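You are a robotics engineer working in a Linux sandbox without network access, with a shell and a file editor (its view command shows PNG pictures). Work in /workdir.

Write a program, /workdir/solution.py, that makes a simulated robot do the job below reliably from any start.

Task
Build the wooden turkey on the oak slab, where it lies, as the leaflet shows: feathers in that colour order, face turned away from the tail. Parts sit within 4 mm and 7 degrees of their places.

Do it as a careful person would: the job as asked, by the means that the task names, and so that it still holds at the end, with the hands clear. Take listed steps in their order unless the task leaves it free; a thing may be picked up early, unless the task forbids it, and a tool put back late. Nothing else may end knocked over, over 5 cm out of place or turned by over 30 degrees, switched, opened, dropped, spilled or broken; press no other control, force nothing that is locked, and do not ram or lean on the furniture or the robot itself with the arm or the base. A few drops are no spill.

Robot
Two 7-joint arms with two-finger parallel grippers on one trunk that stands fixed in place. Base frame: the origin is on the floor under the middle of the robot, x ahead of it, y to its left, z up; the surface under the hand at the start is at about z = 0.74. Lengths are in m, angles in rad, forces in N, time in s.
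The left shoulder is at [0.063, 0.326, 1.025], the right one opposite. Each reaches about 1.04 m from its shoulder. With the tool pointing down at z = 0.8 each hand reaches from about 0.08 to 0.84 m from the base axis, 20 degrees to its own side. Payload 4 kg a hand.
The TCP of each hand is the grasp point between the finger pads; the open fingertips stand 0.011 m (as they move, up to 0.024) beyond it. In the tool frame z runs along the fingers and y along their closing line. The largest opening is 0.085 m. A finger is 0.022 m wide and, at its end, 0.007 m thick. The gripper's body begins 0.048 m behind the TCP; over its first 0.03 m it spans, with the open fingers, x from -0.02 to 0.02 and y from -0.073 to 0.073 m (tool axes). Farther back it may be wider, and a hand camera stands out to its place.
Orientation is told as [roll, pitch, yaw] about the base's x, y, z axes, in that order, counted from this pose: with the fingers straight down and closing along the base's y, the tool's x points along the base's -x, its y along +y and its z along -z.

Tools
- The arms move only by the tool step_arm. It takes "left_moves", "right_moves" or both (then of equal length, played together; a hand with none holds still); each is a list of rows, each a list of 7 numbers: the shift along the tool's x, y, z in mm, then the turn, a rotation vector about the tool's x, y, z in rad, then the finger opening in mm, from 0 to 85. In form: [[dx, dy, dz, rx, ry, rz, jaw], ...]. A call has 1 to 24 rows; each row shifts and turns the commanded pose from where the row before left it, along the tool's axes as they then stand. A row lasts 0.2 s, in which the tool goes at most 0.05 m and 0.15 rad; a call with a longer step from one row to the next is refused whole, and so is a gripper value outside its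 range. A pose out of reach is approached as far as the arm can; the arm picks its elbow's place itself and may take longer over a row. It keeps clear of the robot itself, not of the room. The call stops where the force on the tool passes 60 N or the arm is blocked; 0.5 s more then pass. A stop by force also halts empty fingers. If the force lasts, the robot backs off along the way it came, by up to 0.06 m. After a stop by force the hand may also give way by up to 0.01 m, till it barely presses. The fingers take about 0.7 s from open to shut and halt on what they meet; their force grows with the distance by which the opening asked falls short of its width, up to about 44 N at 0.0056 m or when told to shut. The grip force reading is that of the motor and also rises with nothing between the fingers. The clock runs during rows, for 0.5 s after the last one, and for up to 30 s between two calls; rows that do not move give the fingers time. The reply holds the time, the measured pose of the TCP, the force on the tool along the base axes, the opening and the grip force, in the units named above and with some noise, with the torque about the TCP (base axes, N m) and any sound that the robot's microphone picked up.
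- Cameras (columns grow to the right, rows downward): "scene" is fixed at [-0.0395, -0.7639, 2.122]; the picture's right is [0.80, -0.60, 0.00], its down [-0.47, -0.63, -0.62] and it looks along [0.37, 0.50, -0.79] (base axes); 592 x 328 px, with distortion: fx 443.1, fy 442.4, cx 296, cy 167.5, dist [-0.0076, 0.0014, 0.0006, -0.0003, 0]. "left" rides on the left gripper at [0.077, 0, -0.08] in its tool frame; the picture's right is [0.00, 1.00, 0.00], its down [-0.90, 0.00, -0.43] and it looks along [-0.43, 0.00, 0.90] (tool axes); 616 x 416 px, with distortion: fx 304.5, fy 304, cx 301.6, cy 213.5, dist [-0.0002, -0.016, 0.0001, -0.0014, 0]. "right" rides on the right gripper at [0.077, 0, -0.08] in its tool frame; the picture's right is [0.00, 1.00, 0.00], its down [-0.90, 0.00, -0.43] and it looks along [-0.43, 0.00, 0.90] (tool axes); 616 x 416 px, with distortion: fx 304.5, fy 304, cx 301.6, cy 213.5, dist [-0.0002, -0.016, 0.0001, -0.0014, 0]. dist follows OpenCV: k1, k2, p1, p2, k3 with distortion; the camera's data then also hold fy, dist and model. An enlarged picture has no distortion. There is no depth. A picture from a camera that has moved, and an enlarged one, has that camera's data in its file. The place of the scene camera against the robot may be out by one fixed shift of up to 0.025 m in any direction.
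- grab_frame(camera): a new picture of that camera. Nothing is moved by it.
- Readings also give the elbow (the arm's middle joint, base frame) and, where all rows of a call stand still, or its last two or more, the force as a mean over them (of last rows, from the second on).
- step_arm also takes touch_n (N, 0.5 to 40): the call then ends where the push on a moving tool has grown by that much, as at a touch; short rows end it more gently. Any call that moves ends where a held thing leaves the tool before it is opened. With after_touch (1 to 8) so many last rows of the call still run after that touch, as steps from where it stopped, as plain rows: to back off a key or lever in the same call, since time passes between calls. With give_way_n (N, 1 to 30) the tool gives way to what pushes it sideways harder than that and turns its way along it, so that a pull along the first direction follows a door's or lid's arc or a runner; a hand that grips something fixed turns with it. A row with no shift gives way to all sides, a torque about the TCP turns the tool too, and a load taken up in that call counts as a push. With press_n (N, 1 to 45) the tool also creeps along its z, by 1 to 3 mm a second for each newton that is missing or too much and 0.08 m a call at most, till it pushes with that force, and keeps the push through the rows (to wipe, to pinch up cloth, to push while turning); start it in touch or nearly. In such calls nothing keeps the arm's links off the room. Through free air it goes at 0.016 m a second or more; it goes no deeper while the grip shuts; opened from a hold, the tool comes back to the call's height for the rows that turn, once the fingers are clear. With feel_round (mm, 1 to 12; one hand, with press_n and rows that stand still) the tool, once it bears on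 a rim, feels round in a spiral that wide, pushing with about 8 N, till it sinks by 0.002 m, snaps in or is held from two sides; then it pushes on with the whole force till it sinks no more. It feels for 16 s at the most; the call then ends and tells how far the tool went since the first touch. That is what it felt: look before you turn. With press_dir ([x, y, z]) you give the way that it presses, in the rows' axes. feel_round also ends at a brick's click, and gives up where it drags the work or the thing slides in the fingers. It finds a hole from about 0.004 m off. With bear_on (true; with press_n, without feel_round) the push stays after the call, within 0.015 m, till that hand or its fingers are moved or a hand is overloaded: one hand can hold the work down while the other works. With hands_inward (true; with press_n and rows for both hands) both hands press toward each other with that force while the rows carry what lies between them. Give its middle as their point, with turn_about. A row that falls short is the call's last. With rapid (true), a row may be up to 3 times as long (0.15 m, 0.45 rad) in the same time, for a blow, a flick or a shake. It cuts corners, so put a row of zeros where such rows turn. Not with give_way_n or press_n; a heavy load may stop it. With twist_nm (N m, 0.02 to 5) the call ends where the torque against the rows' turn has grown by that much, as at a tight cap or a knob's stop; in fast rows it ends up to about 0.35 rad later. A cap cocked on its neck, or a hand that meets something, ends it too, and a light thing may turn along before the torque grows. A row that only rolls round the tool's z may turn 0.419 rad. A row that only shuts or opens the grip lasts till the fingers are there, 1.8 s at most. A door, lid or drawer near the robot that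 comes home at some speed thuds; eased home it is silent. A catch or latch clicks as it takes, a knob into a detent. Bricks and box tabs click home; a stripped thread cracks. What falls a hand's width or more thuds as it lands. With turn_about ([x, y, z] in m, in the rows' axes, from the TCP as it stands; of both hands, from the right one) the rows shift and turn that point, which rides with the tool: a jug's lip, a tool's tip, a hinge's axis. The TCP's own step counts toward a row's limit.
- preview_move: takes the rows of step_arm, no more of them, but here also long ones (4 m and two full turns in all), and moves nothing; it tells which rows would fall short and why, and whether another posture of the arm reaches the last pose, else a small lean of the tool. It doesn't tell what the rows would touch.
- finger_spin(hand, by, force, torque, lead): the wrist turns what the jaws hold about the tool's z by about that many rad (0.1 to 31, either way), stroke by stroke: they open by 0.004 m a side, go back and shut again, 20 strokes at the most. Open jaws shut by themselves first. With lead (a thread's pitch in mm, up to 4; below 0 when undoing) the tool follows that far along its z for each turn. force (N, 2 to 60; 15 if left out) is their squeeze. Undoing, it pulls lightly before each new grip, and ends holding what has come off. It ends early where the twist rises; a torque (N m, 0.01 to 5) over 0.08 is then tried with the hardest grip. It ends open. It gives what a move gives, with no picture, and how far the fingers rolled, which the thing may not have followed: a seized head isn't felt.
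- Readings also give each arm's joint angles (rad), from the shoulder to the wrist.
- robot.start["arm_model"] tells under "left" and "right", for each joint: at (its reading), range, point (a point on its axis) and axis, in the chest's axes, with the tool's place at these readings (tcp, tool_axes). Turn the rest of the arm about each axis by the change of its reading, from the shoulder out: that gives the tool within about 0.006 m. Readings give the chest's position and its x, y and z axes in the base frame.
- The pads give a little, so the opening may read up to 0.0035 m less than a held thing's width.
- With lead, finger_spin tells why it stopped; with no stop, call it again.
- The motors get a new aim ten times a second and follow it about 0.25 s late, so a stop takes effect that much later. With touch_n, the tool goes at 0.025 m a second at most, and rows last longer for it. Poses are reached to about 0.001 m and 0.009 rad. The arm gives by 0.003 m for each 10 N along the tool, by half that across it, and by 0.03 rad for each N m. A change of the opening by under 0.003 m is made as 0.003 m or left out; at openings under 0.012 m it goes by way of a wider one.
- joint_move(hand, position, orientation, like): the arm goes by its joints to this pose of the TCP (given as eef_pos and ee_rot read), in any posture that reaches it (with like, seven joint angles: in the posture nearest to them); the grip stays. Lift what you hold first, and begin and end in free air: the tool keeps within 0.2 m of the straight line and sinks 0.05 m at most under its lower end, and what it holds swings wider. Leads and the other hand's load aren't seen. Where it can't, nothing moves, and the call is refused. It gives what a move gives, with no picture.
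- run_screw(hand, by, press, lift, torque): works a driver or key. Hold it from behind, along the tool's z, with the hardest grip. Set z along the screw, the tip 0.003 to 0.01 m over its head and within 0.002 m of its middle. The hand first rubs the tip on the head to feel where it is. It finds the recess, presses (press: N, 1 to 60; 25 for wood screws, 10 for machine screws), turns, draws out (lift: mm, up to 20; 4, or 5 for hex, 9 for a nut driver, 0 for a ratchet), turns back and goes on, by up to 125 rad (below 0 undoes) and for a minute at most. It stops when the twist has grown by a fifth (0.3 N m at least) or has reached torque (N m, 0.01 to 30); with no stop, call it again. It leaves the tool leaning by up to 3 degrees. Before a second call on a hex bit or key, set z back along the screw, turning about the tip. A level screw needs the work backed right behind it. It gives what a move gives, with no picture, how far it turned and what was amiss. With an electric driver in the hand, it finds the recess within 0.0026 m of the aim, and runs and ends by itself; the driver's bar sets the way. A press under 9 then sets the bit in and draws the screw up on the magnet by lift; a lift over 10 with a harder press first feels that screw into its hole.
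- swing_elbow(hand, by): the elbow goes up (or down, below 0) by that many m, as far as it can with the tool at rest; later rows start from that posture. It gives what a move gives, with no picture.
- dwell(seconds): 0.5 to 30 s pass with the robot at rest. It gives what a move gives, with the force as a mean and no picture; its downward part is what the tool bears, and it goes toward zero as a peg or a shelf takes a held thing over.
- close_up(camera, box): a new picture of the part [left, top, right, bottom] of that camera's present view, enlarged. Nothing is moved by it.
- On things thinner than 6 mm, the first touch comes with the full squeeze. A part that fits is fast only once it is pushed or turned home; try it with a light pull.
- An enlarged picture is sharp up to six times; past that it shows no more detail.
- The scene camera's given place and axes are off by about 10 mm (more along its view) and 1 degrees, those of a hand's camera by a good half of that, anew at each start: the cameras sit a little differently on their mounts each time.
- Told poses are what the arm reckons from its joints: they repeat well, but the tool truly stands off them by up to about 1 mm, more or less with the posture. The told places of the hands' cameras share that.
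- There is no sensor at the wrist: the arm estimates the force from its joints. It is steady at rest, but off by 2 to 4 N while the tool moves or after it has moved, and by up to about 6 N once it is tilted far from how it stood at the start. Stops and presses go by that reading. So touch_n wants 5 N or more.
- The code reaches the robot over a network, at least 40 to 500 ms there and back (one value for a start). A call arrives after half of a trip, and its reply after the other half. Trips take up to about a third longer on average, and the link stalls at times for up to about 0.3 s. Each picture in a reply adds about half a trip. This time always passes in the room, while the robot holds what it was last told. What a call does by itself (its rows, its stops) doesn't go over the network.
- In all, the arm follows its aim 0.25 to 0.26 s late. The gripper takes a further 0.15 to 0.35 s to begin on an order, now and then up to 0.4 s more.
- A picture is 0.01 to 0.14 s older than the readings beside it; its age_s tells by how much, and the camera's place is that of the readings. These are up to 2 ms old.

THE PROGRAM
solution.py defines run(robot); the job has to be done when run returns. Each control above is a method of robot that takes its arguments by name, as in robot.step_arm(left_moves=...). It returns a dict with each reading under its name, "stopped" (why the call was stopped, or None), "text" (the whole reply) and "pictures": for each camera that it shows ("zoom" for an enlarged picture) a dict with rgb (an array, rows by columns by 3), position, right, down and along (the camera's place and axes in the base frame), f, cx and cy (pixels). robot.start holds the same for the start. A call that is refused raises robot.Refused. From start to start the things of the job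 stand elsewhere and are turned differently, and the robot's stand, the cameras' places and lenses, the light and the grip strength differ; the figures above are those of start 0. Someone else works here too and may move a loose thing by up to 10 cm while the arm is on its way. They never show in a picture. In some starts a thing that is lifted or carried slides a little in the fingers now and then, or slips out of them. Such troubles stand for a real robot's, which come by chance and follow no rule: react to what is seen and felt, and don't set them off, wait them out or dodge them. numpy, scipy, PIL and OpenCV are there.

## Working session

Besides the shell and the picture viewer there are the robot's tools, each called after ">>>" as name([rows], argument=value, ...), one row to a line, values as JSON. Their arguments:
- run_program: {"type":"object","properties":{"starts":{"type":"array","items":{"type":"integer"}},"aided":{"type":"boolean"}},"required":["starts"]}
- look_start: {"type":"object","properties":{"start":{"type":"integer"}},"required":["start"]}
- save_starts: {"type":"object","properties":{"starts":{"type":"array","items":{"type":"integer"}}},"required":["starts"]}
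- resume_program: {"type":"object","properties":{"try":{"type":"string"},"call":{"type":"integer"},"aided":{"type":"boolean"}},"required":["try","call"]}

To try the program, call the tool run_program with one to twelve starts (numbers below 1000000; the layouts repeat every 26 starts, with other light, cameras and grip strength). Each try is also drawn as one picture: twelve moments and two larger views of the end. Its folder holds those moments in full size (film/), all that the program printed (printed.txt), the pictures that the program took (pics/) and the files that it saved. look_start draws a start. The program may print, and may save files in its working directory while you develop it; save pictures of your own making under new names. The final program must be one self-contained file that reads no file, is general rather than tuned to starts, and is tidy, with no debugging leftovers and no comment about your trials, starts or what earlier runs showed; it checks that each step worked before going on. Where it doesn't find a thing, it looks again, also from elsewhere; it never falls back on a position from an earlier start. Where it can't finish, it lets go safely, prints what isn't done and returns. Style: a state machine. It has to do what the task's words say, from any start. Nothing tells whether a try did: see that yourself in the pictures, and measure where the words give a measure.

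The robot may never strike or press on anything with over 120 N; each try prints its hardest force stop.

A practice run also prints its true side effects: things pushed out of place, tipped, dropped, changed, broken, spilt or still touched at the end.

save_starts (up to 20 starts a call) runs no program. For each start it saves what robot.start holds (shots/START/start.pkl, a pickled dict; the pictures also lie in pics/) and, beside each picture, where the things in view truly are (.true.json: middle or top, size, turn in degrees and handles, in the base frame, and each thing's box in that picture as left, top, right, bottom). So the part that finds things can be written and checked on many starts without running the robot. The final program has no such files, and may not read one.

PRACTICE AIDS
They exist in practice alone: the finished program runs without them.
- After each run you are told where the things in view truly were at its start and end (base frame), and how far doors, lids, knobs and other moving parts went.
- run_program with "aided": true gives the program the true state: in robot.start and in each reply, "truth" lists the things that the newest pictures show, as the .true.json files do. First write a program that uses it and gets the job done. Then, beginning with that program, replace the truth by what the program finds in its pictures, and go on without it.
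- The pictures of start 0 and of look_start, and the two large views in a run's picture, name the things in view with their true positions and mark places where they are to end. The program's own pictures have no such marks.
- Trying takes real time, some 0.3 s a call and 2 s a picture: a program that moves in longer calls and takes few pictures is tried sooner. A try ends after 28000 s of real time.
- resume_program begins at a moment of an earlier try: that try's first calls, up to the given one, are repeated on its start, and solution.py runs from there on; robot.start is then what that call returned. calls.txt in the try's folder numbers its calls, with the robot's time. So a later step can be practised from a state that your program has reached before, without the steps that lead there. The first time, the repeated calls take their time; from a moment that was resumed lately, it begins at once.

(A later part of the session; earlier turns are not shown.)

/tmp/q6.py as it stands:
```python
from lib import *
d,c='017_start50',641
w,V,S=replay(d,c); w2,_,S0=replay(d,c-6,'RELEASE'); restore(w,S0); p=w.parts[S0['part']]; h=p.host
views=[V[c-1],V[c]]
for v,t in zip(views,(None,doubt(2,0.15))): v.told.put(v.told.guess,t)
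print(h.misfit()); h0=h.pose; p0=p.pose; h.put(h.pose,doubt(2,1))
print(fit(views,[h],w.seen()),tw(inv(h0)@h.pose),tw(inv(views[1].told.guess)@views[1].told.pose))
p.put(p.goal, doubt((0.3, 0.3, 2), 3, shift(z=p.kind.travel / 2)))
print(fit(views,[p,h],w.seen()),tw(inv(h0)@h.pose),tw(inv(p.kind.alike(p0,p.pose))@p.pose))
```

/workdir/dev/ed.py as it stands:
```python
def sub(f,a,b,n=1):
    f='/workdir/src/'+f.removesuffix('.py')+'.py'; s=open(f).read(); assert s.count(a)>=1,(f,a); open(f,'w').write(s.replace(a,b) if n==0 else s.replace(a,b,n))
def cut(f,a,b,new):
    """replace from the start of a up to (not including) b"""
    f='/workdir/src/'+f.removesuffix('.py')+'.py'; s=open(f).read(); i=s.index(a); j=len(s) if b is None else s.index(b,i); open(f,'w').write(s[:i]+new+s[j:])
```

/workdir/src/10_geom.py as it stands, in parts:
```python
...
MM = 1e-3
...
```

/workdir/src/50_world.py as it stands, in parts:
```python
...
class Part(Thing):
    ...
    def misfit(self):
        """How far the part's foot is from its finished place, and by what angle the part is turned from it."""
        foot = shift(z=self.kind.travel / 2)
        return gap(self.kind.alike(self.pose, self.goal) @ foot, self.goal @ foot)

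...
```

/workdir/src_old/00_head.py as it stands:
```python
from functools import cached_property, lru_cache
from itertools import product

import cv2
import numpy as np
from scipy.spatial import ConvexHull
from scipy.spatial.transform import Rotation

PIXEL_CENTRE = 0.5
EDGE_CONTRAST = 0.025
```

```bash
cd /workdir/dev && sed -i 's/h.put(h.pose,doubt(2,1))/h.put(h.goal,doubt(2,1)); print("goal",tw(inv(h0)@h.goal))/' /tmp/q6.py && ../py /tmp/q6.py; grep -A14 "CARRY head" ../runs/017_start50/trace.txt | tail -16 | grep "joint\|^\[" | sed -E 's/ +/ /g' | cut -c1-190;  grep -A9 "CARRY hat" ../runs/017_start50/trace.txt | grep joint | sed -E 's/ +/ /g' | cut -c1-190
```

```text
(np.float64(0.0033860505245580774), np.float64(0.019178763839327796))
goal [ 1.86  2.6   0.54 -0.81  0.44 -0.6 ]
[0.4943656200313838] [ 0.16 -0.61 -0.8  -0.63  0.01  1.32] [-1.81  4.04  1.26 -0.08 -0.07  0.02]
[0.883031547216383, 0.6320337132271346] [ 9.19  5.88 -2.26  0.61 -0.07  0.53] [-1.02  0.07  1.69 -0.3  -0.59  0.  ]
[568|1220s] CARRY head
[577|1258s] AIM head
 joint[579] [0.9 0.96] tip [ 1.21 -1.48 38.01] rot [0.26 0.43 0.07] part [ 0.86 0.17 -1.75 -0.05 0.39 0.11] host [-0.24 1.11 -1.97]
 joint[583] [0.88 0.92] tip [-0.58 0.44 8.28] rot [-0.15 0.05 0.32] part [-0.21 0.01 0.06 0.07 0.03 0.18] host [0.35 0.16 0.41]
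 joint[587] [0.89 0.93] tip [1.17 0.75 3.61] rot [ 0.27 -0.18 -0.19] part [ 0.04 0.31 0.67 0.01 -0.09 0.02] host [-0.36 0.2 0.48]
[587|1270s] INSERT head
 joint[594] [0.88 0.92] tip [ 0.06 -0.41 -17.85] rot [-0.12 -0.25 -0.01] part [ 0.17 -0.27 -0.2 -0.15 0.01 -0.37] host [-0.05 -0.06 0.04]
 joint[617] [0.88 0.83] tip [ 1.7 3.97 39.45] rot [ 0.31 -1.3 -0. ] part [ 0.59 0.3 0.74 0.79 -0.8 -0. ] host [-2.09 -2.49 -0.3 ]
 joint[621] [0.87 0.82] tip [-0.43 -0.12 8.48] rot [0.06 0.14 0. ] part [-0.26 -0.1 0.12 -0.01 0.34 0. ] host [-0.02 -0.05 0.08]
 joint[625] [0.85 0.83] tip [0.37 0.41 3.51] rot [-0.2 -0.69 0. ] part [ 0.59 -0.17 -0.5 0.06 -0.29 -0. ] host [ 0.33 0.04 -0.24]
```

```bash
cd /workdir; ls; wc -l src/*; cat build.sh; grep -n "misfit()\[0\]" src/*.py
```

```text
__pycache__
build.sh
dev
good_021.py
mont.py
pics
py
runs
shots
solution.py
src
src_old
start0
tab.py
v
    21 src/00_head.py
   327 src/10_geom.py
   215 src/20_kit.py
   206 src/30_vision.py
   118 src/40_arm.py
   456 src/50_world.py
   183 src/60_rig.py
   214 src/70_find.py
   603 src/80_machine.py
  2343 total
#!/bin/bash
# build.sh [dev files...]
cd /workdir; cat src/*.py > solution.py
for f in "$@"; do cat dev/$f.py >> solution.py; done
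python3 -m py_compile solution.py && wc -l solution.py
src/50_world.py:187:    stands = axis[2] > 0.96 or part.misfit()[0] < 25 * MM
src/80_machine.py:231:            if part is self.part and (part.misfit()[0] < 90 * MM or self.troubles[part] > 2):
src/80_machine.py:402:            host.put(host.pose if host.misfit()[0] < 3 * MM else host.goal, doubt(2, 1))
```

```bash
cd /workdir; sed -n 1,420p src/80_machine.py
```

```text
# ---------------------------------------------------------------- the job

MOST_TROUBLES = 12
SEEN = 0.5
SIDEWAYS_FORCE = 6.5
HEAD_PLAY = 2.7
STRONG_LEAD, WEAK_LEAD = 3.0, 1.9
# Where a hole is tried, in mm along and across the watching camera's line of sight, along which it judges worst.
TRIALS = np.array([(0, 0), (0, 0), (-0.8, 0), (0.8, 0), (-1.5, 0), (1.5, 0), (0, 0.7), (0, -0.7), (-0.9, 0.7),
                   (0.9, -0.7), (-0.9, -0.7), (0.9, 0.7)])
OVERVIEWS = [(70, -240), (-150, -200), (150, 0), (50, 250), (220, -300), (0, -480), (-150, 200), (220, 300), (0, 480),
             (-330, -180), (-330, 120), (-200, -480), (-200, 480)]


class State(Enum):
    SURVEY = auto()
    READ = auto()
    SORT = auto()
    CHOOSE = auto()
    LOCATE = auto()
    PICK = auto()
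    DECIDE = auto()
    HAND_OVER = auto()
    CARRY = auto()
    AIM = auto()
    INSERT = auto()
    RELEASE = auto()
    INSPECT = auto()
    RECOVER = auto()
    PUT_DOWN = auto()
    CHECK_BOARD = auto()
    GIVE_UP = auto()
    DONE = auto()


def unlike(turns):
    """A preference for tool turns that, with the given ones, best reveal where the camera is mounted."""
    def prefer(tools, sights, share):
        every = np.concatenate([np.broadcast_to(turns, (len(tools),) + turns.shape), tools[:, None, :3, :3]], 1)
        off = every - every.mean(1, keepdims=True)
        spread_of_turns = np.einsum("nkij,nkil->njl", off, off) + 0.05 * np.eye(3)
        return 6 * np.trace(np.linalg.inv(spread_of_turns), axis1=1, axis2=2) + 6 * (1 - share)
    return prefer


def across(eyes, target):
    """A preference for lines of sight that cross those from the given eyes."""
    earlier = [unit(target - eye) for eye in eyes]
    known = sum((np.eye(3) - np.outer(way, way) for way in earlier), 0.02 * np.eye(3))

    def prefer(tools, sights, share):
        total = known + share[:, None, None] * (np.eye(3) - sights[:, :, None] * sights[:, None, :])
        blur = np.sqrt(np.trace(np.linalg.inv(total), axis1=1, axis2=2))
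        return (7 * blur if earlier else 0) + 12 * (1 - share)
    return prefer


def along(way, weight=18):
    """A preference for lines of sight near one direction."""
    return lambda tools, sights, share: weight * (1 - sights @ unit(way)) + 10 * (1 - share)


def square_to(sight, axis):
    """A preference for lines of sight at right angles both to another one and to an axis."""
    way = unit(np.cross(sight, axis))
    return lambda tools, sights, share: 30 * (1 - np.abs(sights @ way)) + 12 * (1 - share)


def patch(frame, x, y, z):
    """Nine points that span x by y mm at a height in a frame."""
    return apply(frame, grid((-x / 2, 0, x / 2), (-y / 2, 0, y / 2), [z]) * MM)


def hold_doubt(arm, mm, degrees):
    """How a held part may have slid: mostly in the plane of the pads and round the closing line."""
    rocks = 1.5 + arm.grasp.cost
    return doubt((mm, 1.5, mm), (min(rocks, degrees), degrees, min(rocks, degrees)), inv(arm.hold))


class Builder:
    """The state machine. Each state is a method that returns the next state."""

    def __init__(self, robot):
        self.robot, self.world = robot, World(robot.start)
        self.rig = Rig(robot, self.world)
        self.part = self.way = None
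        self.troubles, self.misses, self.inspections = Counter(), 0, 0
        self.failed = None

    def run(self):
        state = State.SURVEY
        while state is not State.DONE:
            try:
                state = getattr(self, state.name.lower())()
            except (Trouble, self.robot.Refused, ValueError, IndexError, cv2.error) as trouble:
                state = self.troubled(state, trouble)
        if not self.world.parts:
            print("not done: the whole turkey")
        for part in self.world.parts:
            if not part.seated:
                print(f"not done: the {part.name}")

    def troubled(self, state, trouble):
        """Notes what went wrong, so that the next try is made differently, and picks the next state."""
        print(f"{state.name.lower()}: {trouble}")
        self.troubles[self.part] += 1
        self.world.shunned += [arm.camera[:3, 3] for arm in self.world.arms]
        if self.way:
            self.world.mishaps.append((self.part, getattr(self.way, "take", self.way).grasp))
        if state is State.GIVE_UP:
            return State.DONE
        if state is not State.RECOVER:
            self.failed = state
        return State.RECOVER if self.troubles[self.part] < MOST_TROUBLES + 3 else State.GIVE_UP

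    @property
    def holder(self):
        return next((arm for arm in self.world.arms if arm.load), None)

    def nearer(self, point):
        """The arms that hold nothing, the nearer to a point first."""
        arms = [arm for arm in self.world.arms if not arm.load]
        return sorted(arms, key=lambda arm: np.linalg.norm(arm.chain.shoulder - point))

    def look_at(self, points, prefer, **options):
        """Brings a free hand's camera to where it sees the points, and returns that arm."""
        for arm in self.nearer(points.mean(0)):
            self.rig.keep_side(arm.other, points.mean(0), 0.25)
            if self.rig.take_viewpoint(arm, [points], prefer, **options):
                return arm
        raise OutOfSight("no place to look from")

    def from_front(self, side):
        """A preference for lines of sight onto the turkey's front, slanted so much to the left."""
        return along(self.world.slab.pose[:3, :3] @ (1, side, -0.9), 90)

    def find_board(self, views):
        """The board's rough pose, from the views and a picture of the whole scene."""
        scene = self.robot.grab_frame(camera="scene")["pictures"]["scene"]
        arms = [thing for arm in self.world.arms for thing in arm.things()]
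        where = bluest_place([*views, View(scene, Frame(camera_pose(scene)), Frame(np.eye(4)), arms)])
        if where is None:
            raise Trouble("the board is not in sight")
        return where

    @staticmethod
    def place_board(views, where):
        """The board's exact pose."""
        both = Thing(BOARD_AND_SLAB, where, doubt((15, 15, 2), (0.05, 0.05, 2)))
        refine(views, [both], blurs=(14, 10, 7, 5, 3.5, 2.5, 1.7, 1.2, 0.8, 0.5))
        if support(views, both, blur=0.8)[0] < 0.45:
            raise Trouble("the board is not where it seemed to be")
        return both.pose

    def survey(self):
        """Finds the board and, from several views of it, how the hands' cameras sit."""
        world, rig = self.world, self.rig
        for arm in world.arms:
            arm.mount.put(np.eye(4), doubt(5, 0.6))
        views = [rig.snap(arm) for arm in world.arms]
        where = self.find_board(views)
        world.board, world.slab = Thing(BOARD, where), Thing(SLAB, where)
        world.leaflet = Thing(LEAFLET, where @ LEAFLET_PLACE)
        for arm in world.right, world.left:
            turns = [arm.pose[:3, :3]]
            for _ in range(3):
                rig.take_viewpoint(arm, [patch(where, 130, 170, 33)], unlike(np.array(turns)), lowest=40)
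                turns.append(arm.pose[:3, :3])
                views.append(rig.snap(arm))
            if arm is world.right:
                rig.park(arm)
        world.board.pose = world.slab.pose = self.place_board(views, where)
        top = apply(world.board.pose, grid(np.arange(-95, 190, 15), np.arange(-370, 370, 15), [0.2]) * MM)
        for arm in world.arms:
            arm.mount.put(arm.mount.pose)
            tints = [view.tint(top, world.seen()) for view in views if view.mount is arm.mount]
            arm.blue = arm.blue + np.median([tint for tint in tints if tint is not None], axis=0)
        return State.READ

    def read(self):
        """Reads the order of the feathers' colours off the leaflet."""
        world, leaflet = self.world, self.world.leaflet
        face = leaflet.pose @ spin(EY, -90)
        arm = self.look_at(patch(face, 200, 300, 15), along(-face[:3, 2]), ranges=(0.42, 0.5))
        view = self.rig.snap(arm)
        leaflet.put(world.board.pose @ LEAFLET_PLACE, doubt((20, 25, 5), (1, 2, 3), spin(EY, -30)))
        refine([view], [leaflet], blurs=(18, 13, 9, 6, 4, 2.5, 1.5, 1))
        if support([view], leaflet, blur=1)[0] < 0.5:
            raise Trouble("the leaflet is not clearly seen")
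        view = self.rig.zoom(arm, apply(leaflet.pose, PRINTED_FEATHERS[3]), 90 * MM)
        refine([view], [leaflet], blurs=(4, 3, 2, 1, 0.6))
        dots = PRINTED_FEATHERS[:, None] + grid([0], range(-2, 3), range(-2, 3)) * MM
        trials = apply(leaflet.pose, dots + grid([0], range(-4, 5), range(-4, 5))[:, None, None] * MM)
        if not view.shows(trials.reshape(-1, 3), ()).all():
            raise Trouble("the leaflet's feathers are hidden")
        colours = view.colours_at(trials)
        tints = np.median(colours[colours[..., 2].mean((1, 2)).argmin()], axis=1)
        world.parts = parts_in_order(world.slab, name_feathers(tints))
        return State.SORT

    def sort(self):
        """Takes the racks' contents for granted until each is picked, and tells the feathers by colour."""
        world, board = self.world, self.world.board.pose
        racked = [Thing(FEATHER.shape, board @ place) for place in FEATHER_RACK]
        arm = self.look_at(patch(board @ shift(5, 260), 120, 180, 80), along(board[:3, :3] @ (1, 0, -1.2)),
                           ranges=(0.3, 0.38), lowest=46)
        view = self.rig.snap(arm)
        tints = [view.tint(apply(feather.pose, FEATHER.shape.core), racked[:i] + racked[i + 1:])
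                 for i, feather in enumerate(racked)]
        if any(tint is None for tint in tints):
            raise Trouble("a feather is hidden")
        places = [*zip(name_feathers(tints), FEATHER_RACK), ("tail", TAIL_RACK), *(("wing", r) for r in WING_RACK)]
        for colour, place in places:
            part = next(part for part in world.parts if part.colour == colour and not part.known)
            part.put(board @ place)
            part.known = True
        return State.CHOOSE

    def choose(self):
        self.way = None
        if not all(part.known for part in self.world.parts):
            return State.LOCATE
        self.part = next((part for part in self.world.parts if not part.seated), None)
        return State.PICK if self.part else State.INSPECT

    def locate(self):
        """Searches the table for the parts whose places are not known, first where they were last."""
        world = self.world
        lost = [part for part in world.parts if not part.known and part.pose[:3, 3].any()]
        for part in lost:
            if part is self.part and (part.misfit()[0] < 90 * MM or self.troubles[part] > 2):
                seats = [part.goal @ shift(z=share * part.kind.travel) for share in (0, 0.5, 1)]
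                self.examine(part, apply(part.goal, part.shape.centre), [*seats, part.pose])
        missing = [part for part in world.parts if not part.known]
        if not missing:
            return State.CHOOSE
        places = [world.ground(part.centre[None])[0] for part in lost if not part.known]
        places += [apply(world.board.pose, np.array([x, y, 0]) * MM) for x, y in OVERVIEWS]
        leads, tried = [], []

        def follow_up(least, count):
            for score, part, centre in sorted(leads, key=lambda lead: -lead[0]):
                taken = [other.centre for other in missing if other.known] + [at for p, at in tried if p is part]
                fresh = not part.known and all(np.linalg.norm(centre - at) > 35 * MM for at in taken)
                if score > least and fresh and count:
                    tried.append((part, centre))
                    with suppress(OutOfSight):
                        self.examine(part, centre)
                    count -= 1
            return all(part.known for part in missing)

        for i, place in enumerate(places):
            with suppress(OutOfSight):
                leads += self.overlook(place, [part for part in missing if not part.known])
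            if follow_up(STRONG_LEAD, len(missing) + 1) or (i % 3 == 2 and follow_up(WEAK_LEAD, 2)):
                return State.CHOOSE
        if follow_up(0, 6):
            return State.CHOOSE
        raise Trouble("not found: " + ", ".join(part.name for part in missing if not part.known))

    def overlook(self, place, parts):
        """Looks down on a place. Gives a score, the part and its centre for each spot at which one may be."""
        world, leads = self.world, []
        arm = self.look_at(patch(pose(at=place), 160, 200, 45), along(-EZ), ranges=(0.34, 0.44), lowest=46)
        evidence = Evidence(self.rig.snap(arm), world.seen(), [world.stand()])
        for part, spot in product(parts, evidence.spots(world)):
            scores, poses = search([evidence], part, part.kind.resting, spot, (0, 14))
            leads.append((scores[0], part, apply(poses[0], part.shape.centre)))
        return leads

    def examine(self, part, centre, hunches=()):
        """Looks closely at a place, from two or three sides, and notes the part if it is there."""
        world, views = self.world, []
        points = centre + 12 * MM * all_ways(20) + 6 * MM * EZ
        for side in (-0.7, 0.7, 0):
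            prefer = self.from_front(side) if hunches else across([view.camera[:3, 3] for view in views], centre)
            arm = self.look_at(points, prefer, lowest=33)
            views.append(self.rig.zoom(arm, centre, part.shape.radius + 35 * MM))
            if len(views) > 1:
                where, share = identify(views, world, part, world.ground(centre[None])[0], hunches)
                found = Part(part.name, part.kind, part.colour, part.host, np.eye(4))
                found.put(where)
                rivals = [other for other in world.parts if other.kind is part.kind and not other.known]
                if share < 0.5 or not fits_colour(views, found, world.seen(), rivals):
                    return
                if share > (0.76 if len(views) == 2 else 0.62):
                    part.put(where)
                    part.judge(True)
                    if not part.seated:
                        world.settle(part)
                    return

    def pick(self):
        """Takes the next part, after a last look at it from just behind the grasp."""
        world, rig, part = self.world, self.rig, self.part
        holds = world.picks(part)
        part.known = bool(holds)
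        way = self.way = world.plan(part, holds)[0]
        arm, planned = way.arm, part.pose
        rig.make_room(way)
        rig.grip(arm, way.opening)
        rig.travel(arm, way.joints[0], way.path[0])
        views = self.look_from([arm], part.centre, part.shape.radius + 12 * MM)
        upright, foot = planned[2, 2] > 0.99, shift(z=8)
        part.put(planned, doubt(2, 2.5, foot) if upright else doubt(2, 1.5, pose(at=part.shape.centre)))
        leans = [planned @ foot @ spin(EY, angle) @ inv(foot) for angle in (-3, 3) if upright]
        share = fit(views, [part], world.seen(), (1.5, 3), leans)[0]
        if share < (0.55 if fits_colour(views, part, world.seen(part)) else 0.8):
            part.known = False
            raise Trouble(f"the {part.name} is not where it was")
        if upright:
            part.pose = pose(at=(part.pose @ foot)[:3, 3]) @ plumb(part.pose) @ inv(foot)
        else:
            world.settle(part)
        self.take(way, part.pose @ inv(planned) @ way.path[1] @ shift(z=0 if upright else 1.5))
        stopped = rig.glide(arm, [lift_of(part) @ arm.aim], 0.25)
        if stopped:
            raise Trouble(f"the {part.name} does not come free: {stopped}")
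        return State.DECIDE

    def take(self, way, tool):
        """Goes in to a grasp and shuts the hand on the part."""
        rig, arm, part = self.rig, way.arm, self.part
        rig.move(arm, [tool @ shift(z=-40)], 0.5)
        if rig.glide(arm, [tool @ shift(z=-6)], 0.12, touch_n=12):
            raise Trouble(f"the fingers met something on the way to the {part.name}")
        rig.steer(arm, tool, 0.1)
        rig.grip(arm, 0)
        if not max(way.grasp.width - 6, 2.5) < arm.opening < way.grasp.width + 4:
            raise Trouble(f"the fingers shut to {arm.opening:.1f} mm on the {part.name}")
        arm.load, arm.grasp, arm.hold = part, way.grasp, inv(arm.pose) @ part.pose

    def see_hold(self, arm, views, *hosts):
        """Fits the held part and any host to the pictures; gives the shares of them that these bear out."""
        world, part = self.world, arm.load
        holds = squared(part, arm.hold, arm.opening)
        first = arm.hold if gap(arm.hold, holds[0])[1] < 3 * DEG and hosts else holds[0]
        part.put(arm.pose @ first, hold_doubt(arm, 3, 5) if len(views) > 1 else hold_doubt(arm, 2, 3))
        guesses = (guess for hold in holds[:2] for guess in slides(views, world, part, arm.pose, hold))
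        shares = fit(views, [part, *hosts], world.seen(), guesses=guesses, odds=1.2)
        arm.hold = inv(arm.pose) @ part.pose if shares[0] > SEEN else first
        part.pose = arm.pose @ arm.hold
        return shares

    def look_from(self, arms, target, radius):
        """Enlarged pictures by the arms' cameras. The first is taken as true, since its arm is to move."""
        views = [self.rig.zoom(arm, target, radius) for arm in arms]
        for view, trust in zip(views, (None, doubt(2, 0.15))):
            view.told.put(view.told.guess, trust)
        return views

    def decide(self):
        """Sees how the part sits in the hand, and chooses between seating it and handing it over."""
        arm, part = self.holder, self.part
        self.see_hold(arm, self.look_from([arm], part.centre, part.shape.radius + 12 * MM))
        grasp = Grasp(inv(arm.hold), arm.grasp.width, arm.grasp.cost)
        self.way = self.world.plan(part, [Way(arm, grasp, arm.pose[None], arm.joints[None], 0, 0)])[1]
        return State.HAND_OVER if isinstance(self.way, Meeting) else State.CARRY

    def hand_over(self):
        rig, part, give, take = self.rig, self.part, self.way.give, self.way.take
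        giver, taker = give.arm, take.arm
        rig.make_room(give)
        rig.travel(giver, give.joints[0], give.path[0])
        rig.grip(taker, take.opening)
        rig.travel(taker, take.joints[0], take.path[0])
        if self.see_hold(giver, self.look_from((taker, giver), part.centre, part.shape.radius + 20 * MM))[0] < SEEN:
            raise Trouble(f"the {part.name} is not clearly seen in the hand")
        tool = part.pose @ take.grasp.tool
        if gap(tool, take.path[1])[0] > 7 * MM or gap(tool, take.path[1])[1] > 7 * DEG:
            return State.DECIDE
        self.take(take, tool)
        giver.load = None
        rig.grip(giver, give.opening)
        rig.move(giver, [giver.aim @ shift(z=-STANDOFF)], 0.3)
        return State.DECIDE

    def carry(self):
        """Brings the part over its place, and the other hand's camera to where it sees the joint."""
        rig, way, part = self.rig, self.way, self.part
        arm = way.arm
        rig.make_room(way)
        rig.travel(arm, way.joints[2], way.path[2])
        self.misses = 0
        entry, near = part.goal @ shift(z=part.kind.travel), self.tool_for(APPROACH / 2)
        screens = [Thing(part.shape, near @ arm.hold), Thing(hand(arm.opening).shape, near)]
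        skin = apply(screens[0].pose, part.shape.skin)
        groups = [apply(entry, np.c_[ring(5, 7, 12), np.ones(13)] * MM), skin[part.shape.skin[:, 2] < 12 * MM], skin]
        prefer = square_to((entry - arm.camera)[:3, 3], entry[:3, 2])
        if not rig.take_viewpoint(arm.other, groups, prefer, keep_clear=way.swept(), screens=screens):
            raise Trouble(f"no place from which to watch the {part.name}")
        return State.AIM

    def see_joint(self, arm):
        """Fits the part and its host to both hands' pictures; gives the shares that these bear out."""
        world, part, host = self.world, self.part, self.part.host
        middle = (part.centre + 2 * apply(part.goal, part.kind.travel * MM * EZ)) / 3
        views = self.look_from((arm, arm.other), middle, 70 * MM)
        if host is world.slab:
            host.put(host.pose, doubt(2, 0.1))
        else:
            host.put(host.pose if host.misfit()[0] < 3 * MM else host.goal, doubt(2, 1))
        if arm.load:
            shares = self.see_hold(arm, views, host)
        else:
            fit(views, [host], world.seen())
            part.put(part.goal, doubt((0.3, 0.3, 2), 3, shift(z=part.kind.travel / 2)))
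            shares = fit(views, [part, host], world.seen())
        part.pose = part.kind.alike(part.pose, part.goal)
        if arm.load:
            arm.hold = inv(arm.pose) @ part.pose
        return shares

    def tool_for(self, height, aside=(0, 0)):
        """The holder's pose that has the part's tip so many mm before its hole."""
        return self.part.goal @ shift(*aside, self.part.kind.travel + height) @ inv(self.holder.hold)

    def tip_error(self):
        """The part's tip in mm from the mouth of its hole, in the hole's axes."""
        return (inv(self.part.goal) @ self.part.pose)[:3, 3] / MM - self.part.kind.travel * EZ
```

```bash
cd /workdir; sed -n 420,603p src/80_machine.py; cat dev/reltest.py
```

```text
        return (inv(self.part.goal) @ self.part.pose)[:3, 3] / MM - self.part.kind.travel * EZ

    def aim(self):
        """Lines the part up with its hole, in steps, looking anew at each."""
        rig, arm, part = self.rig, self.holder, self.part
        for height in (9, 4, 4, 4):
            shares = self.see_joint(arm)
            if min(shares) < SEEN or shares[0] < 0.65 - 0.04 * self.troubles[part]:
                raise Trouble(f"the {part.name} and its place are not clearly seen")
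            off, tilt = gap(self.tool_for(self.tip_error()[2]), arm.pose)
            if off > 12 * MM or tilt > 8 * DEG:
                rig.move(arm, [pose(at=part.goal[:3, 2] * max(APPROACH - self.tip_error()[2], 0) * MM) @ arm.aim])
                return State.DECIDE
            if self.tip_error()[2] < 7 and np.hypot(*self.tip_error()[:2]) < 2.5 and tilt < 1.5 * DEG:
                break
            rig.steer(arm, self.tool_for(max(height, self.tip_error()[2] - 4)), 0.3)
            rig.steer(arm, self.tool_for(height), 0.15)
        return State.INSERT

    def creep(self, arm, place):
        """Brings the tip to a place near its hole, in small steps since the joints stick and slip."""
        for allowed in np.linspace(0.35, 0.75, 10):
            off = self.tip_error() - place
            if np.hypot(*off[:2]) < allowed and abs(off[2]) < 1.3:
                return
            self.rig.glide(arm, [pose(at=-0.6 * MM * self.part.goal[:3, :3] @ off) @ arm.aim], 0.05)

    def push(self, arm, depth, speed, **options):
        """Moves the held part along the line of its hole, aiming its tip at a depth in mm."""
        way = -(self.tip_error()[2] + depth) * MM * self.part.goal[:3, 2]
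        return self.rig.glide(arm, [pose(at=way) @ arm.aim], speed, **options)

    def insert(self):
        """Tries the hole with a short push; if the tip goes in, pushes the part home and looks."""
        arm, part = self.holder, self.part
        x, y = unit((inv(part.goal) @ arm.other.camera)[:2, 3])
        aside = TRIALS[self.misses] @ [(x, y), (-y, x)]
        self.rig.steer(arm, self.tool_for(2.5, aside), 0.05)
        self.creep(arm, (*aside, 1.6))
        free, axis, travel = arm.force, part.goal[:3, 2], part.kind.travel
        hardest = SIDEWAYS_FORCE / max(np.hypot(*axis[:2]), 0.4)
        self.push(arm, 4.5, 0.03)
        for _ in range(4 if self.tip_error()[2] < -2.2 else 0):
            self.push(arm, travel + 1.5, 0.06, touch_n=hardest)
            self.see_joint(arm)
            blocked = (arm.force - free) @ axis > hardest
            if self.tip_error()[2] + travel < (2.5 if blocked else 1.0) and part.misfit()[1] < 5 * DEG:
                return State.RELEASE
            if blocked:
                break
        self.misses += 1
        self.rig.glide(arm, [pose(at=(6 - self.tip_error()[2]) * MM * axis) @ arm.pose], 0.1)
        if self.misses == len(TRIALS):
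            raise Trouble(f"the {part.name} does not go in")
        return State.AIM

    def release(self):
        """Lets go, backs off and checks that the part stays; the hat first rights the head, should that nod."""
        rig, arm, part, host = self.rig, self.holder, self.part, self.part.host
        rig.glide(arm, [arm.pose], 0.05)
        if part.kind is HAT and host.pose[:3, 2] @ host.goal[:3, 0] < -1 * DEG:
            self.creep(arm, self.tip_error() + HEAD_PLAY * EX)
            host.pose = host.goal
        arm.load = None
        rig.grip(arm, self.way.opening)
        rig.move(arm, [arm.aim @ shift(z=-STANDOFF)], 0.25)
        part.judge(self.see_joint(arm)[0] > SEEN)
        if not part.seated:
            raise Trouble(f"the {part.name} is not in its place")
        self.world.start_afresh()
        return State.CHOOSE

    def inspect(self):
        """Looks the whole turkey over from two sides, and takes the hands away if all is well."""
        world, rig, views = self.world, self.rig, []
        self.part, self.inspections = None, self.inspections + 1
        middle = apply(world.slab.pose, np.array([0, 0, 0.12]))
        for side in (-0.7, 0.7):
            arm = self.look_at(middle + 0.05 * all_ways(20), self.from_front(side), ranges=(0.32, 0.38))
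            views.append(rig.zoom(arm, middle, 135 * MM))
        for thing in [world.slab, *world.parts]:
            thing.put(thing.pose, doubt(1, 0.1) if thing is world.slab else doubt(1.5, 1.5))
        shares = fit(views, [world.slab, *world.parts], world.seen(), (1.2, 2.5))[1:]
        for part, share in zip(world.parts, shares):
            part.judge(share > 0.3)
        loose = [part for part in world.parts if not part.seated]
        if loose and self.inspections < 3 and not any(part.seated and part.host in loose for part in world.parts):
            return State.CHOOSE
        for arm in world.arms:
            rig.park(arm)
        return State.DONE

    def recover(self):
        """Gets both hands clear of what they are near, and goes on from where that leaves things."""
        count = self.troubles[self.part]
        for arm in sorted(self.world.arms, key=lambda arm: arm.load is not None):
            self.back_off(arm)
        if self.holder:
            return State.PUT_DOWN if count >= MOST_TROUBLES or count % 5 == 0 else State.DECIDE
        if count >= MOST_TROUBLES:
            return State.GIVE_UP
        if self.failed in (State.SURVEY, State.READ, State.SORT):
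            for arm in self.world.arms:
                self.rig.park(arm)
            return self.failed
        return State.CHECK_BOARD

    def back_off(self, arm):
        """Draws a held part clear, or else lets go of it; draws an empty hand back."""
        world, rig, part = self.world, self.rig, arm.load
        arm.aim = arm.pose
        if part:
            if distance(apply(part.pose, part.shape.skin), world.things(part), FAR).min() > 8 * MM:
                return
            if not rig.glide(arm, [lift_of(part) @ arm.aim], 0.2, touch_n=25):
                return
            arm.load, part.known = None, False
        if arm.jaw == 0:
            rig.grip(arm, arm.opening + 10)
        near = world.things() + arm.other.things() + [part for part in world.parts if not part.known]
        if world.board and hand_room(arm.pose, arm.opening, near) < 12 * MM:
            rig.glide(arm, [arm.aim @ shift(z=-STANDOFF)], 0.25, touch_n=25)
            if self.part and not self.holder and not self.part.seated:
                self.part.known = False

    def put_down(self):
        """Lowers the held part onto a free spot and lets go of it."""
        world, rig, arm, part = self.world, self.rig, self.holder, self.holder.load
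        spots = world.ground(apply(world.board.pose, grid((-160, 140), range(-400, 401, 50), [0]) * MM))
        free = distance(spots + 35 * MM * EZ, [world.stand(), world.slab,
                                               *(p for p in world.parts if p.known and p is not part)], 0.12)
        tools = pose(TOOL_DOWN) @ ALL_ROUND[::3]
        lowest = np.minimum(apply(tools @ arm.hold, part.shape.corners)[..., 2].min(1), -25 * MM)
        tools = pose(at=spots[:, None] + np.outer(40 * MM - lowest, EZ)) @ tools
        joints, cost = arm.chain.follow(tools.reshape(-1, 1, 4, 4), arm.joints)
        cost = cost - 150 * np.repeat(free, tools.shape[1])
        rig.park(arm.other)
        for i in np.argsort(cost)[:6]:
            if np.isfinite(cost[i]) and world.route(arm, joints[i, 0], tools.reshape(-1, 4, 4)[i]):
                rig.travel(arm, joints[i, 0], tools.reshape(-1, 4, 4)[i])
                break
        self.let_go(arm)
        return State.RECOVER

    def let_go(self, arm):
        """Lowers a hand until it or its load touches something, and opens it there."""
        part, arm.load = arm.load, None
        part.known = False
        drop = arm.pose[2, 3] - self.world.ground(arm.pose[None, :3, 3])[0, 2] - 25 * MM
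        self.rig.glide(arm, [pose(at=-drop * EZ) @ arm.aim], 0.1, touch_n=6)
        part.pose = arm.pose @ arm.hold
        self.rig.grip(arm, arm.opening + 25)
        self.rig.glide(arm, [arm.aim @ shift(z=-STANDOFF)], 0.25, touch_n=25)

    def check_board(self):
        """Sees whether the board or the slab has been moved, and moves what stands on them along."""
        world, rig = self.world, self.rig
        board, slab = world.board.pose, world.slab.pose
        arm = self.look_at(patch(slab @ shift(-30), 110, 200, 33), along(-EZ), ranges=(0.36, 0.44), lowest=46)
        views = [rig.snap(arm)]
        views[0].told.put(views[0].told.guess)
        for thing in world.board, world.slab:
            thing.put(thing.pose, doubt((10, 10, 0.3), (0.05, 0.05, 2)))
        if min(fit(views, [world.board, world.slab], world.seen(), (1.5, 4, 10))) < 0.5:
            world.board.put(board)
            world.slab.put(slab)
            world.board.pose = world.slab.pose = self.place_board(views, self.find_board(views))
        for part in world.parts:
            if part.seated:
                part.pose = world.slab.pose @ inv(slab) @ part.pose
            elif BOARD.solids[0].heights(apply(inv(board), part.centre) * (1, 1, 0)).max() < MM:
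                part.pose = world.board.pose @ inv(board) @ part.pose
        return State.CHOOSE

    def give_up(self):
        if self.holder:
            self.let_go(self.holder)
        for arm in self.world.arms:
            self.rig.park(arm)
        return State.DONE


def run(robot):
    Builder(robot).run()
"""reltest.py RUNS: the release check on recorded pictures"""
from lib import *
import re
from multiprocessing import Pool
def one(a):
    d,c=a; w,V,S=replay(d,c); w2,_,S0=replay(d,c-6,'RELEASE'); p=w.parts[S['part']]
    restore(w,S0); p=w.parts[S0['part']]
    views=[V[c-1],V[c]]; arm=views[0].arm; arm.load=None
    b=Builder.__new__(Builder); b.world=w; b.part=p
    def lf(*a):
        for v,t in zip(views,(None,doubt(2,0.15))): v.told.put(v.told.guess,t)
        return views
    b.look_from=lf; s=b.see_joint(arm); off,tilt=p.misfit()
    return f'{d[4:]} {c} {p.name[:6]} {s[0]:.2f} {off/MM:.1f} {tilt/DEG:.1f}',s[0],off/MM,tilt/DEG
jobs=[]
for d in sys.argv[1:]:
    t=open(f'/workdir/runs/{d}/trace.txt').read()
    jobs+=[(d,int(c)) for c in re.findall(r'RELEASE [a-z ]+\n +joint\[(\d+)\]',t)]
with Pool(2) as pool: R=pool.map(one,jobs,1)
print(len(R)); print('low share:',[r[0] for r in sorted(R,key=lambda r:r[1])[:5]]); print('far:',[r[0] for r in sorted(R,key=lambda r:-r[2])[:5]]); print('tilted:',[r[0] for r in sorted(R,key=lambda r:-r[3])[:5]])
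```

```bash
cd /workdir/dev; python3 - <<'E'
from ed import *
sub('80_machine',"host.misfit()[0] < 3 * MM else","host.misfit()[0] < 6 * MM else")
E
cd ..; ./build.sh log trace; ls runs | tail -30; cd dev; time ../py reltest.py 017_start50
```

```text
2422 solution.py
016_start58
016_start69
016_start70
016_start71
016_start74
017_start46
017_start47
017_start49
017_start50
017_start51
017_start54
017_start57
017_start58
017_start69
017_start70
017_start71
017_start74
018_start70
019_start70
020_start70
021_start52
021_start53
021_start55
021_start56
021_start59
021_start60
021_start61
021_start62
021_start63
021_start64
14
low share: ['start50 480 pumpki 0.81 0.7 0.1', 'start50 599 head 0.84 0.7 1.7', 'start50 445 body 0.88 0.9 0.3', 'start50 641 hat 0.89 0.9 1.1', 'start50 547 wing 0.91 0.3 2.8']
far: ['start50 641 hat 0.89 0.9 1.1', 'start50 445 body 0.88 0.9 0.3', 'start50 132 red fe 0.93 0.8 3.2', 'start50 599 head 0.84 0.7 1.7', 'start50 480 pumpki 0.81 0.7 0.1']
tilted: ['start50 132 red fe 0.93 0.8 3.2', 'start50 513 wing 0.92 0.5 3.0', 'start50 547 wing 0.91 0.3 2.8', 'start50 331 red fe 0.92 0.4 2.7', 'start50 167 orange 0.93 0.4 2.7']
real	0m9.189s
user	0m15.521s
sys	0m0.851s
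```

```bash
cd /workdir; grep -n "truth" src/*.py | head; awk 'length>120{print FILENAME":"FNR": "length}' src/*.py; python3 -m pyflakes --version 2>&1 | head -1; cat src/00_head.py; cat dev/log.py; cat dev/trace.py
```

```text
src/30_vision.py:42: 125
src/50_world.py:117: 122
src/50_world.py:124: 124
python3.13: No module named pyflakes
"""Builds the wooden turkey on its oak slab with two arms.

Every part has a model of convex solids whose edges are fitted to the pictures. A planner chooses
arm and grasp, and passes a part from hand to hand where one grasp cannot both lift and seat it.
At each joint the free hand's camera watches while the tenon is lined up with its hole.
"""
from collections import Counter
from contextlib import suppress
from dataclasses import dataclass
from enum import Enum, auto
from functools import cached_property, lru_cache
from itertools import chain, product

import cv2
import numpy as np
from scipy.linalg import block_diag
from scipy.optimize import linear_sum_assignment
from scipy.sparse.csgraph import dijkstra
from scipy.spatial import ConvexHull
from scipy.spatial.transform import Rotation



# ---- dev only
import pickle as _pk, time as _time
np.set_printoptions(precision=2,suppress=True,linewidth=170)
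def tw(T): d=log6(T); return np.r_[d[:3]/MM,d[3:]/DEG]
def _pack(r):
    r=dict(r)
    if r.get('pictures'): r['pictures']={k:dict(p,rgb=cv2.imencode('.jpg',np.asarray(p['rgb']),[1,97,cv2.IMWRITE_JPEG_SAMPLING_FACTOR,cv2.IMWRITE_JPEG_SAMPLING_FACTOR_444])[1]) for k,p in r['pictures'].items()}
    return r
class Logged:
    def __init__(s,robot):
        s._r=robot; s.start=globals().get('START0') or robot.start; s.Refused=robot.Refused; s.f=open('log.pkl','wb'); s.n=0; s.t=robot.start.get('time_s',0); s.truth={}; s.put(('start',{},_pack(s.start))); s.see(robot.start)
    def put(s,x): _pk.dump(x,s.f); s.f.flush()
    def see(s,r):
        for t in r.get('truth') or []: s.truth[t['name']]=t
    def __getattr__(s,name):
        def call(**kw):
            s.n+=1
            try: r=getattr(s._r,name)(**kw)
            except s.Refused as e:
                s.put((name,kw,{'refused':str(e)})); print('  refused',name,str(e)[:150]); raise
            s.t=r.get('time_s',s.t); s.see(r); s.put((name,kw,_pack(r))); return r
        return call


# ---- dev only: tracing
import traceback as _tb
STOP_AT=globals().get('STOP_AT'); VERB=globals().get('VERB',1)
_out=open('trace.txt','w')
def say(*a): print(*a,file=_out,flush=True)
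def _state(b):
    w=b.world
    return dict(board=w.board and w.board.pose,slab=w.slab and w.slab.pose,leaflet=w.leaflet and w.leaflet.pose,parts=[(p.name,p.colour,p.pose,p.known,p.seated) for p in w.parts],
      part=w.parts.index(b.part) if b.part else None,arms=[(a.mount.pose,a.blue,a.load and w.parts.index(a.load),a.hold,a.grasp and (a.grasp.tool,a.grasp.width,a.grasp.cost),a.jaw,a.aim) for a in w.arms])
def _wrap(cls,name,before=None,after=None):
    f=getattr(cls,name)
    def g(s,*a,**k):
        if before: before(s,*a,**k)
        r=f(s,*a,**k)
        if after: after(s,r,*a,**k)
        return r
    setattr(cls,name,g)
def _gd(g): return f'w{g.width} c{g.cost:.1f} at{g.tool[:3,3]/MM} z{g.tool[:3,2]}'
def run(robot):
    R=Logged(robot); b=Builder(R); w=b.world; t0=_time.time(); seen=Counter()
    if globals().get('RESTORE'): RESTORE(b); Builder.survey=lambda s:State[FIRST]
    def mark(*a): R.put(('mark',a,_state(b)))
    for st in State:
        if st is State.DONE: continue
        def before(s,st=st):
            say(f'[{R.n}|{R.t:.0f}s] {st.name} {s.part and s.part.name}'); mark(st.name); seen[st.name]+=1
            if STOP_AT and STOP_AT(s,st): raise KeyboardInterrupt
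        _wrap(Builder,st.name.lower(),before)
    _wrap(Builder,'examine',lambda s,p,c,*a:mark('examine',p.name,c),lambda s,r,p,c,*a:say('   examine',p.name,c/MM,p.known,p.pose[2,:3]))
    _id=identify
    def ident(*a): r=_id(*a); say('     identify',round(r[1],2)); return r
    globals()['identify']=ident
    _wrap(Builder,'take',lambda s,way,tool:say('   take',way.arm.side,_gd(way.grasp),'dir',tool[:3,2],'corr',tw(inv(way.path[1])@tool),'open',way.opening),lambda s,r,way,tool:say('     opening',round(way.arm.opening,1),'F',way.arm.force,'err',tw(inv(tool)@way.arm.pose)))
    def bh(s,arm,*a,**k): s._h=arm.hold; mark('see_hold',arm.side)
    _wrap(Builder,'see_hold',bh,lambda s,r,arm,views,*a,**k:say('   hold',r,round(support(views,arm.load,w.seen(),0.6)[0],2),'moved(tool axes)',tw(arm.hold@inv(s._h))))
    def aj(s,r,arm): say(f'   joint[{R.n}]',np.array(r),'tip',s.tip_error(),'rot',tw(inv(s.part.goal)@s.part.pose)[3:],'part',tw(inv(s.part.kind.alike(s._p,s.part.pose))@s.part.pose),'host',tw(inv(s._o)@s.part.host.pose)[:3]); mark('joint',arm.side,[t.pose for t in s.rig.told.values()])
    def bj(s,arm): s._p,s._o=s.part.pose,s.part.host.pose
    _wrap(Builder,'see_joint',bj,aj)
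    def ap(s,r,arm,mm,*a,**k): say(f'   push {mm:.1f}',r,'tip',s.tip_error(),'F',(arm.force-s._f)@s.part.goal[:3,:3])
    def bp(s,arm,mm,*a,**k):
        if s.tip_error()[2]>0: s._f=arm.force; say('   before push: tip',s.tip_error())
    _wrap(Builder,'push',bp,ap)
    _wrap(Builder,'carry',None,lambda s,r:say('   place',s.way.arm.side,'dir',s.way.path[1][:3,2],'watch',unit(s.part.pose[:3,3]-s.way.arm.other.camera[:3,3])))
    _wrap(Rig,'park',lambda s,a,*k,**kk:say('   park',a.side))
    def tb(s,st,e):
        say('  TROUBLE',st.name,e if isinstance(e,Trouble) else _tb.format_exc())
        if sum(s.troubles.values())>=globals().get("MAXT",10): raise KeyboardInterrupt
    _wrap(Builder,'troubled',tb)
    try: EXPERIMENT(b,R,mark) if 'EXPERIMENT' in globals() else b.run()
    except KeyboardInterrupt: pass
    except Exception: say(_tb.format_exc()); print(_tb.format_exc()[-400:])
    mark('end')
    print('seated',sum(p.seated for p in w.parts),'sim',round(R.t),'calls',R.n,'wall',round(_time.time()-t0),'cpu',round(_time.process_time()))
```

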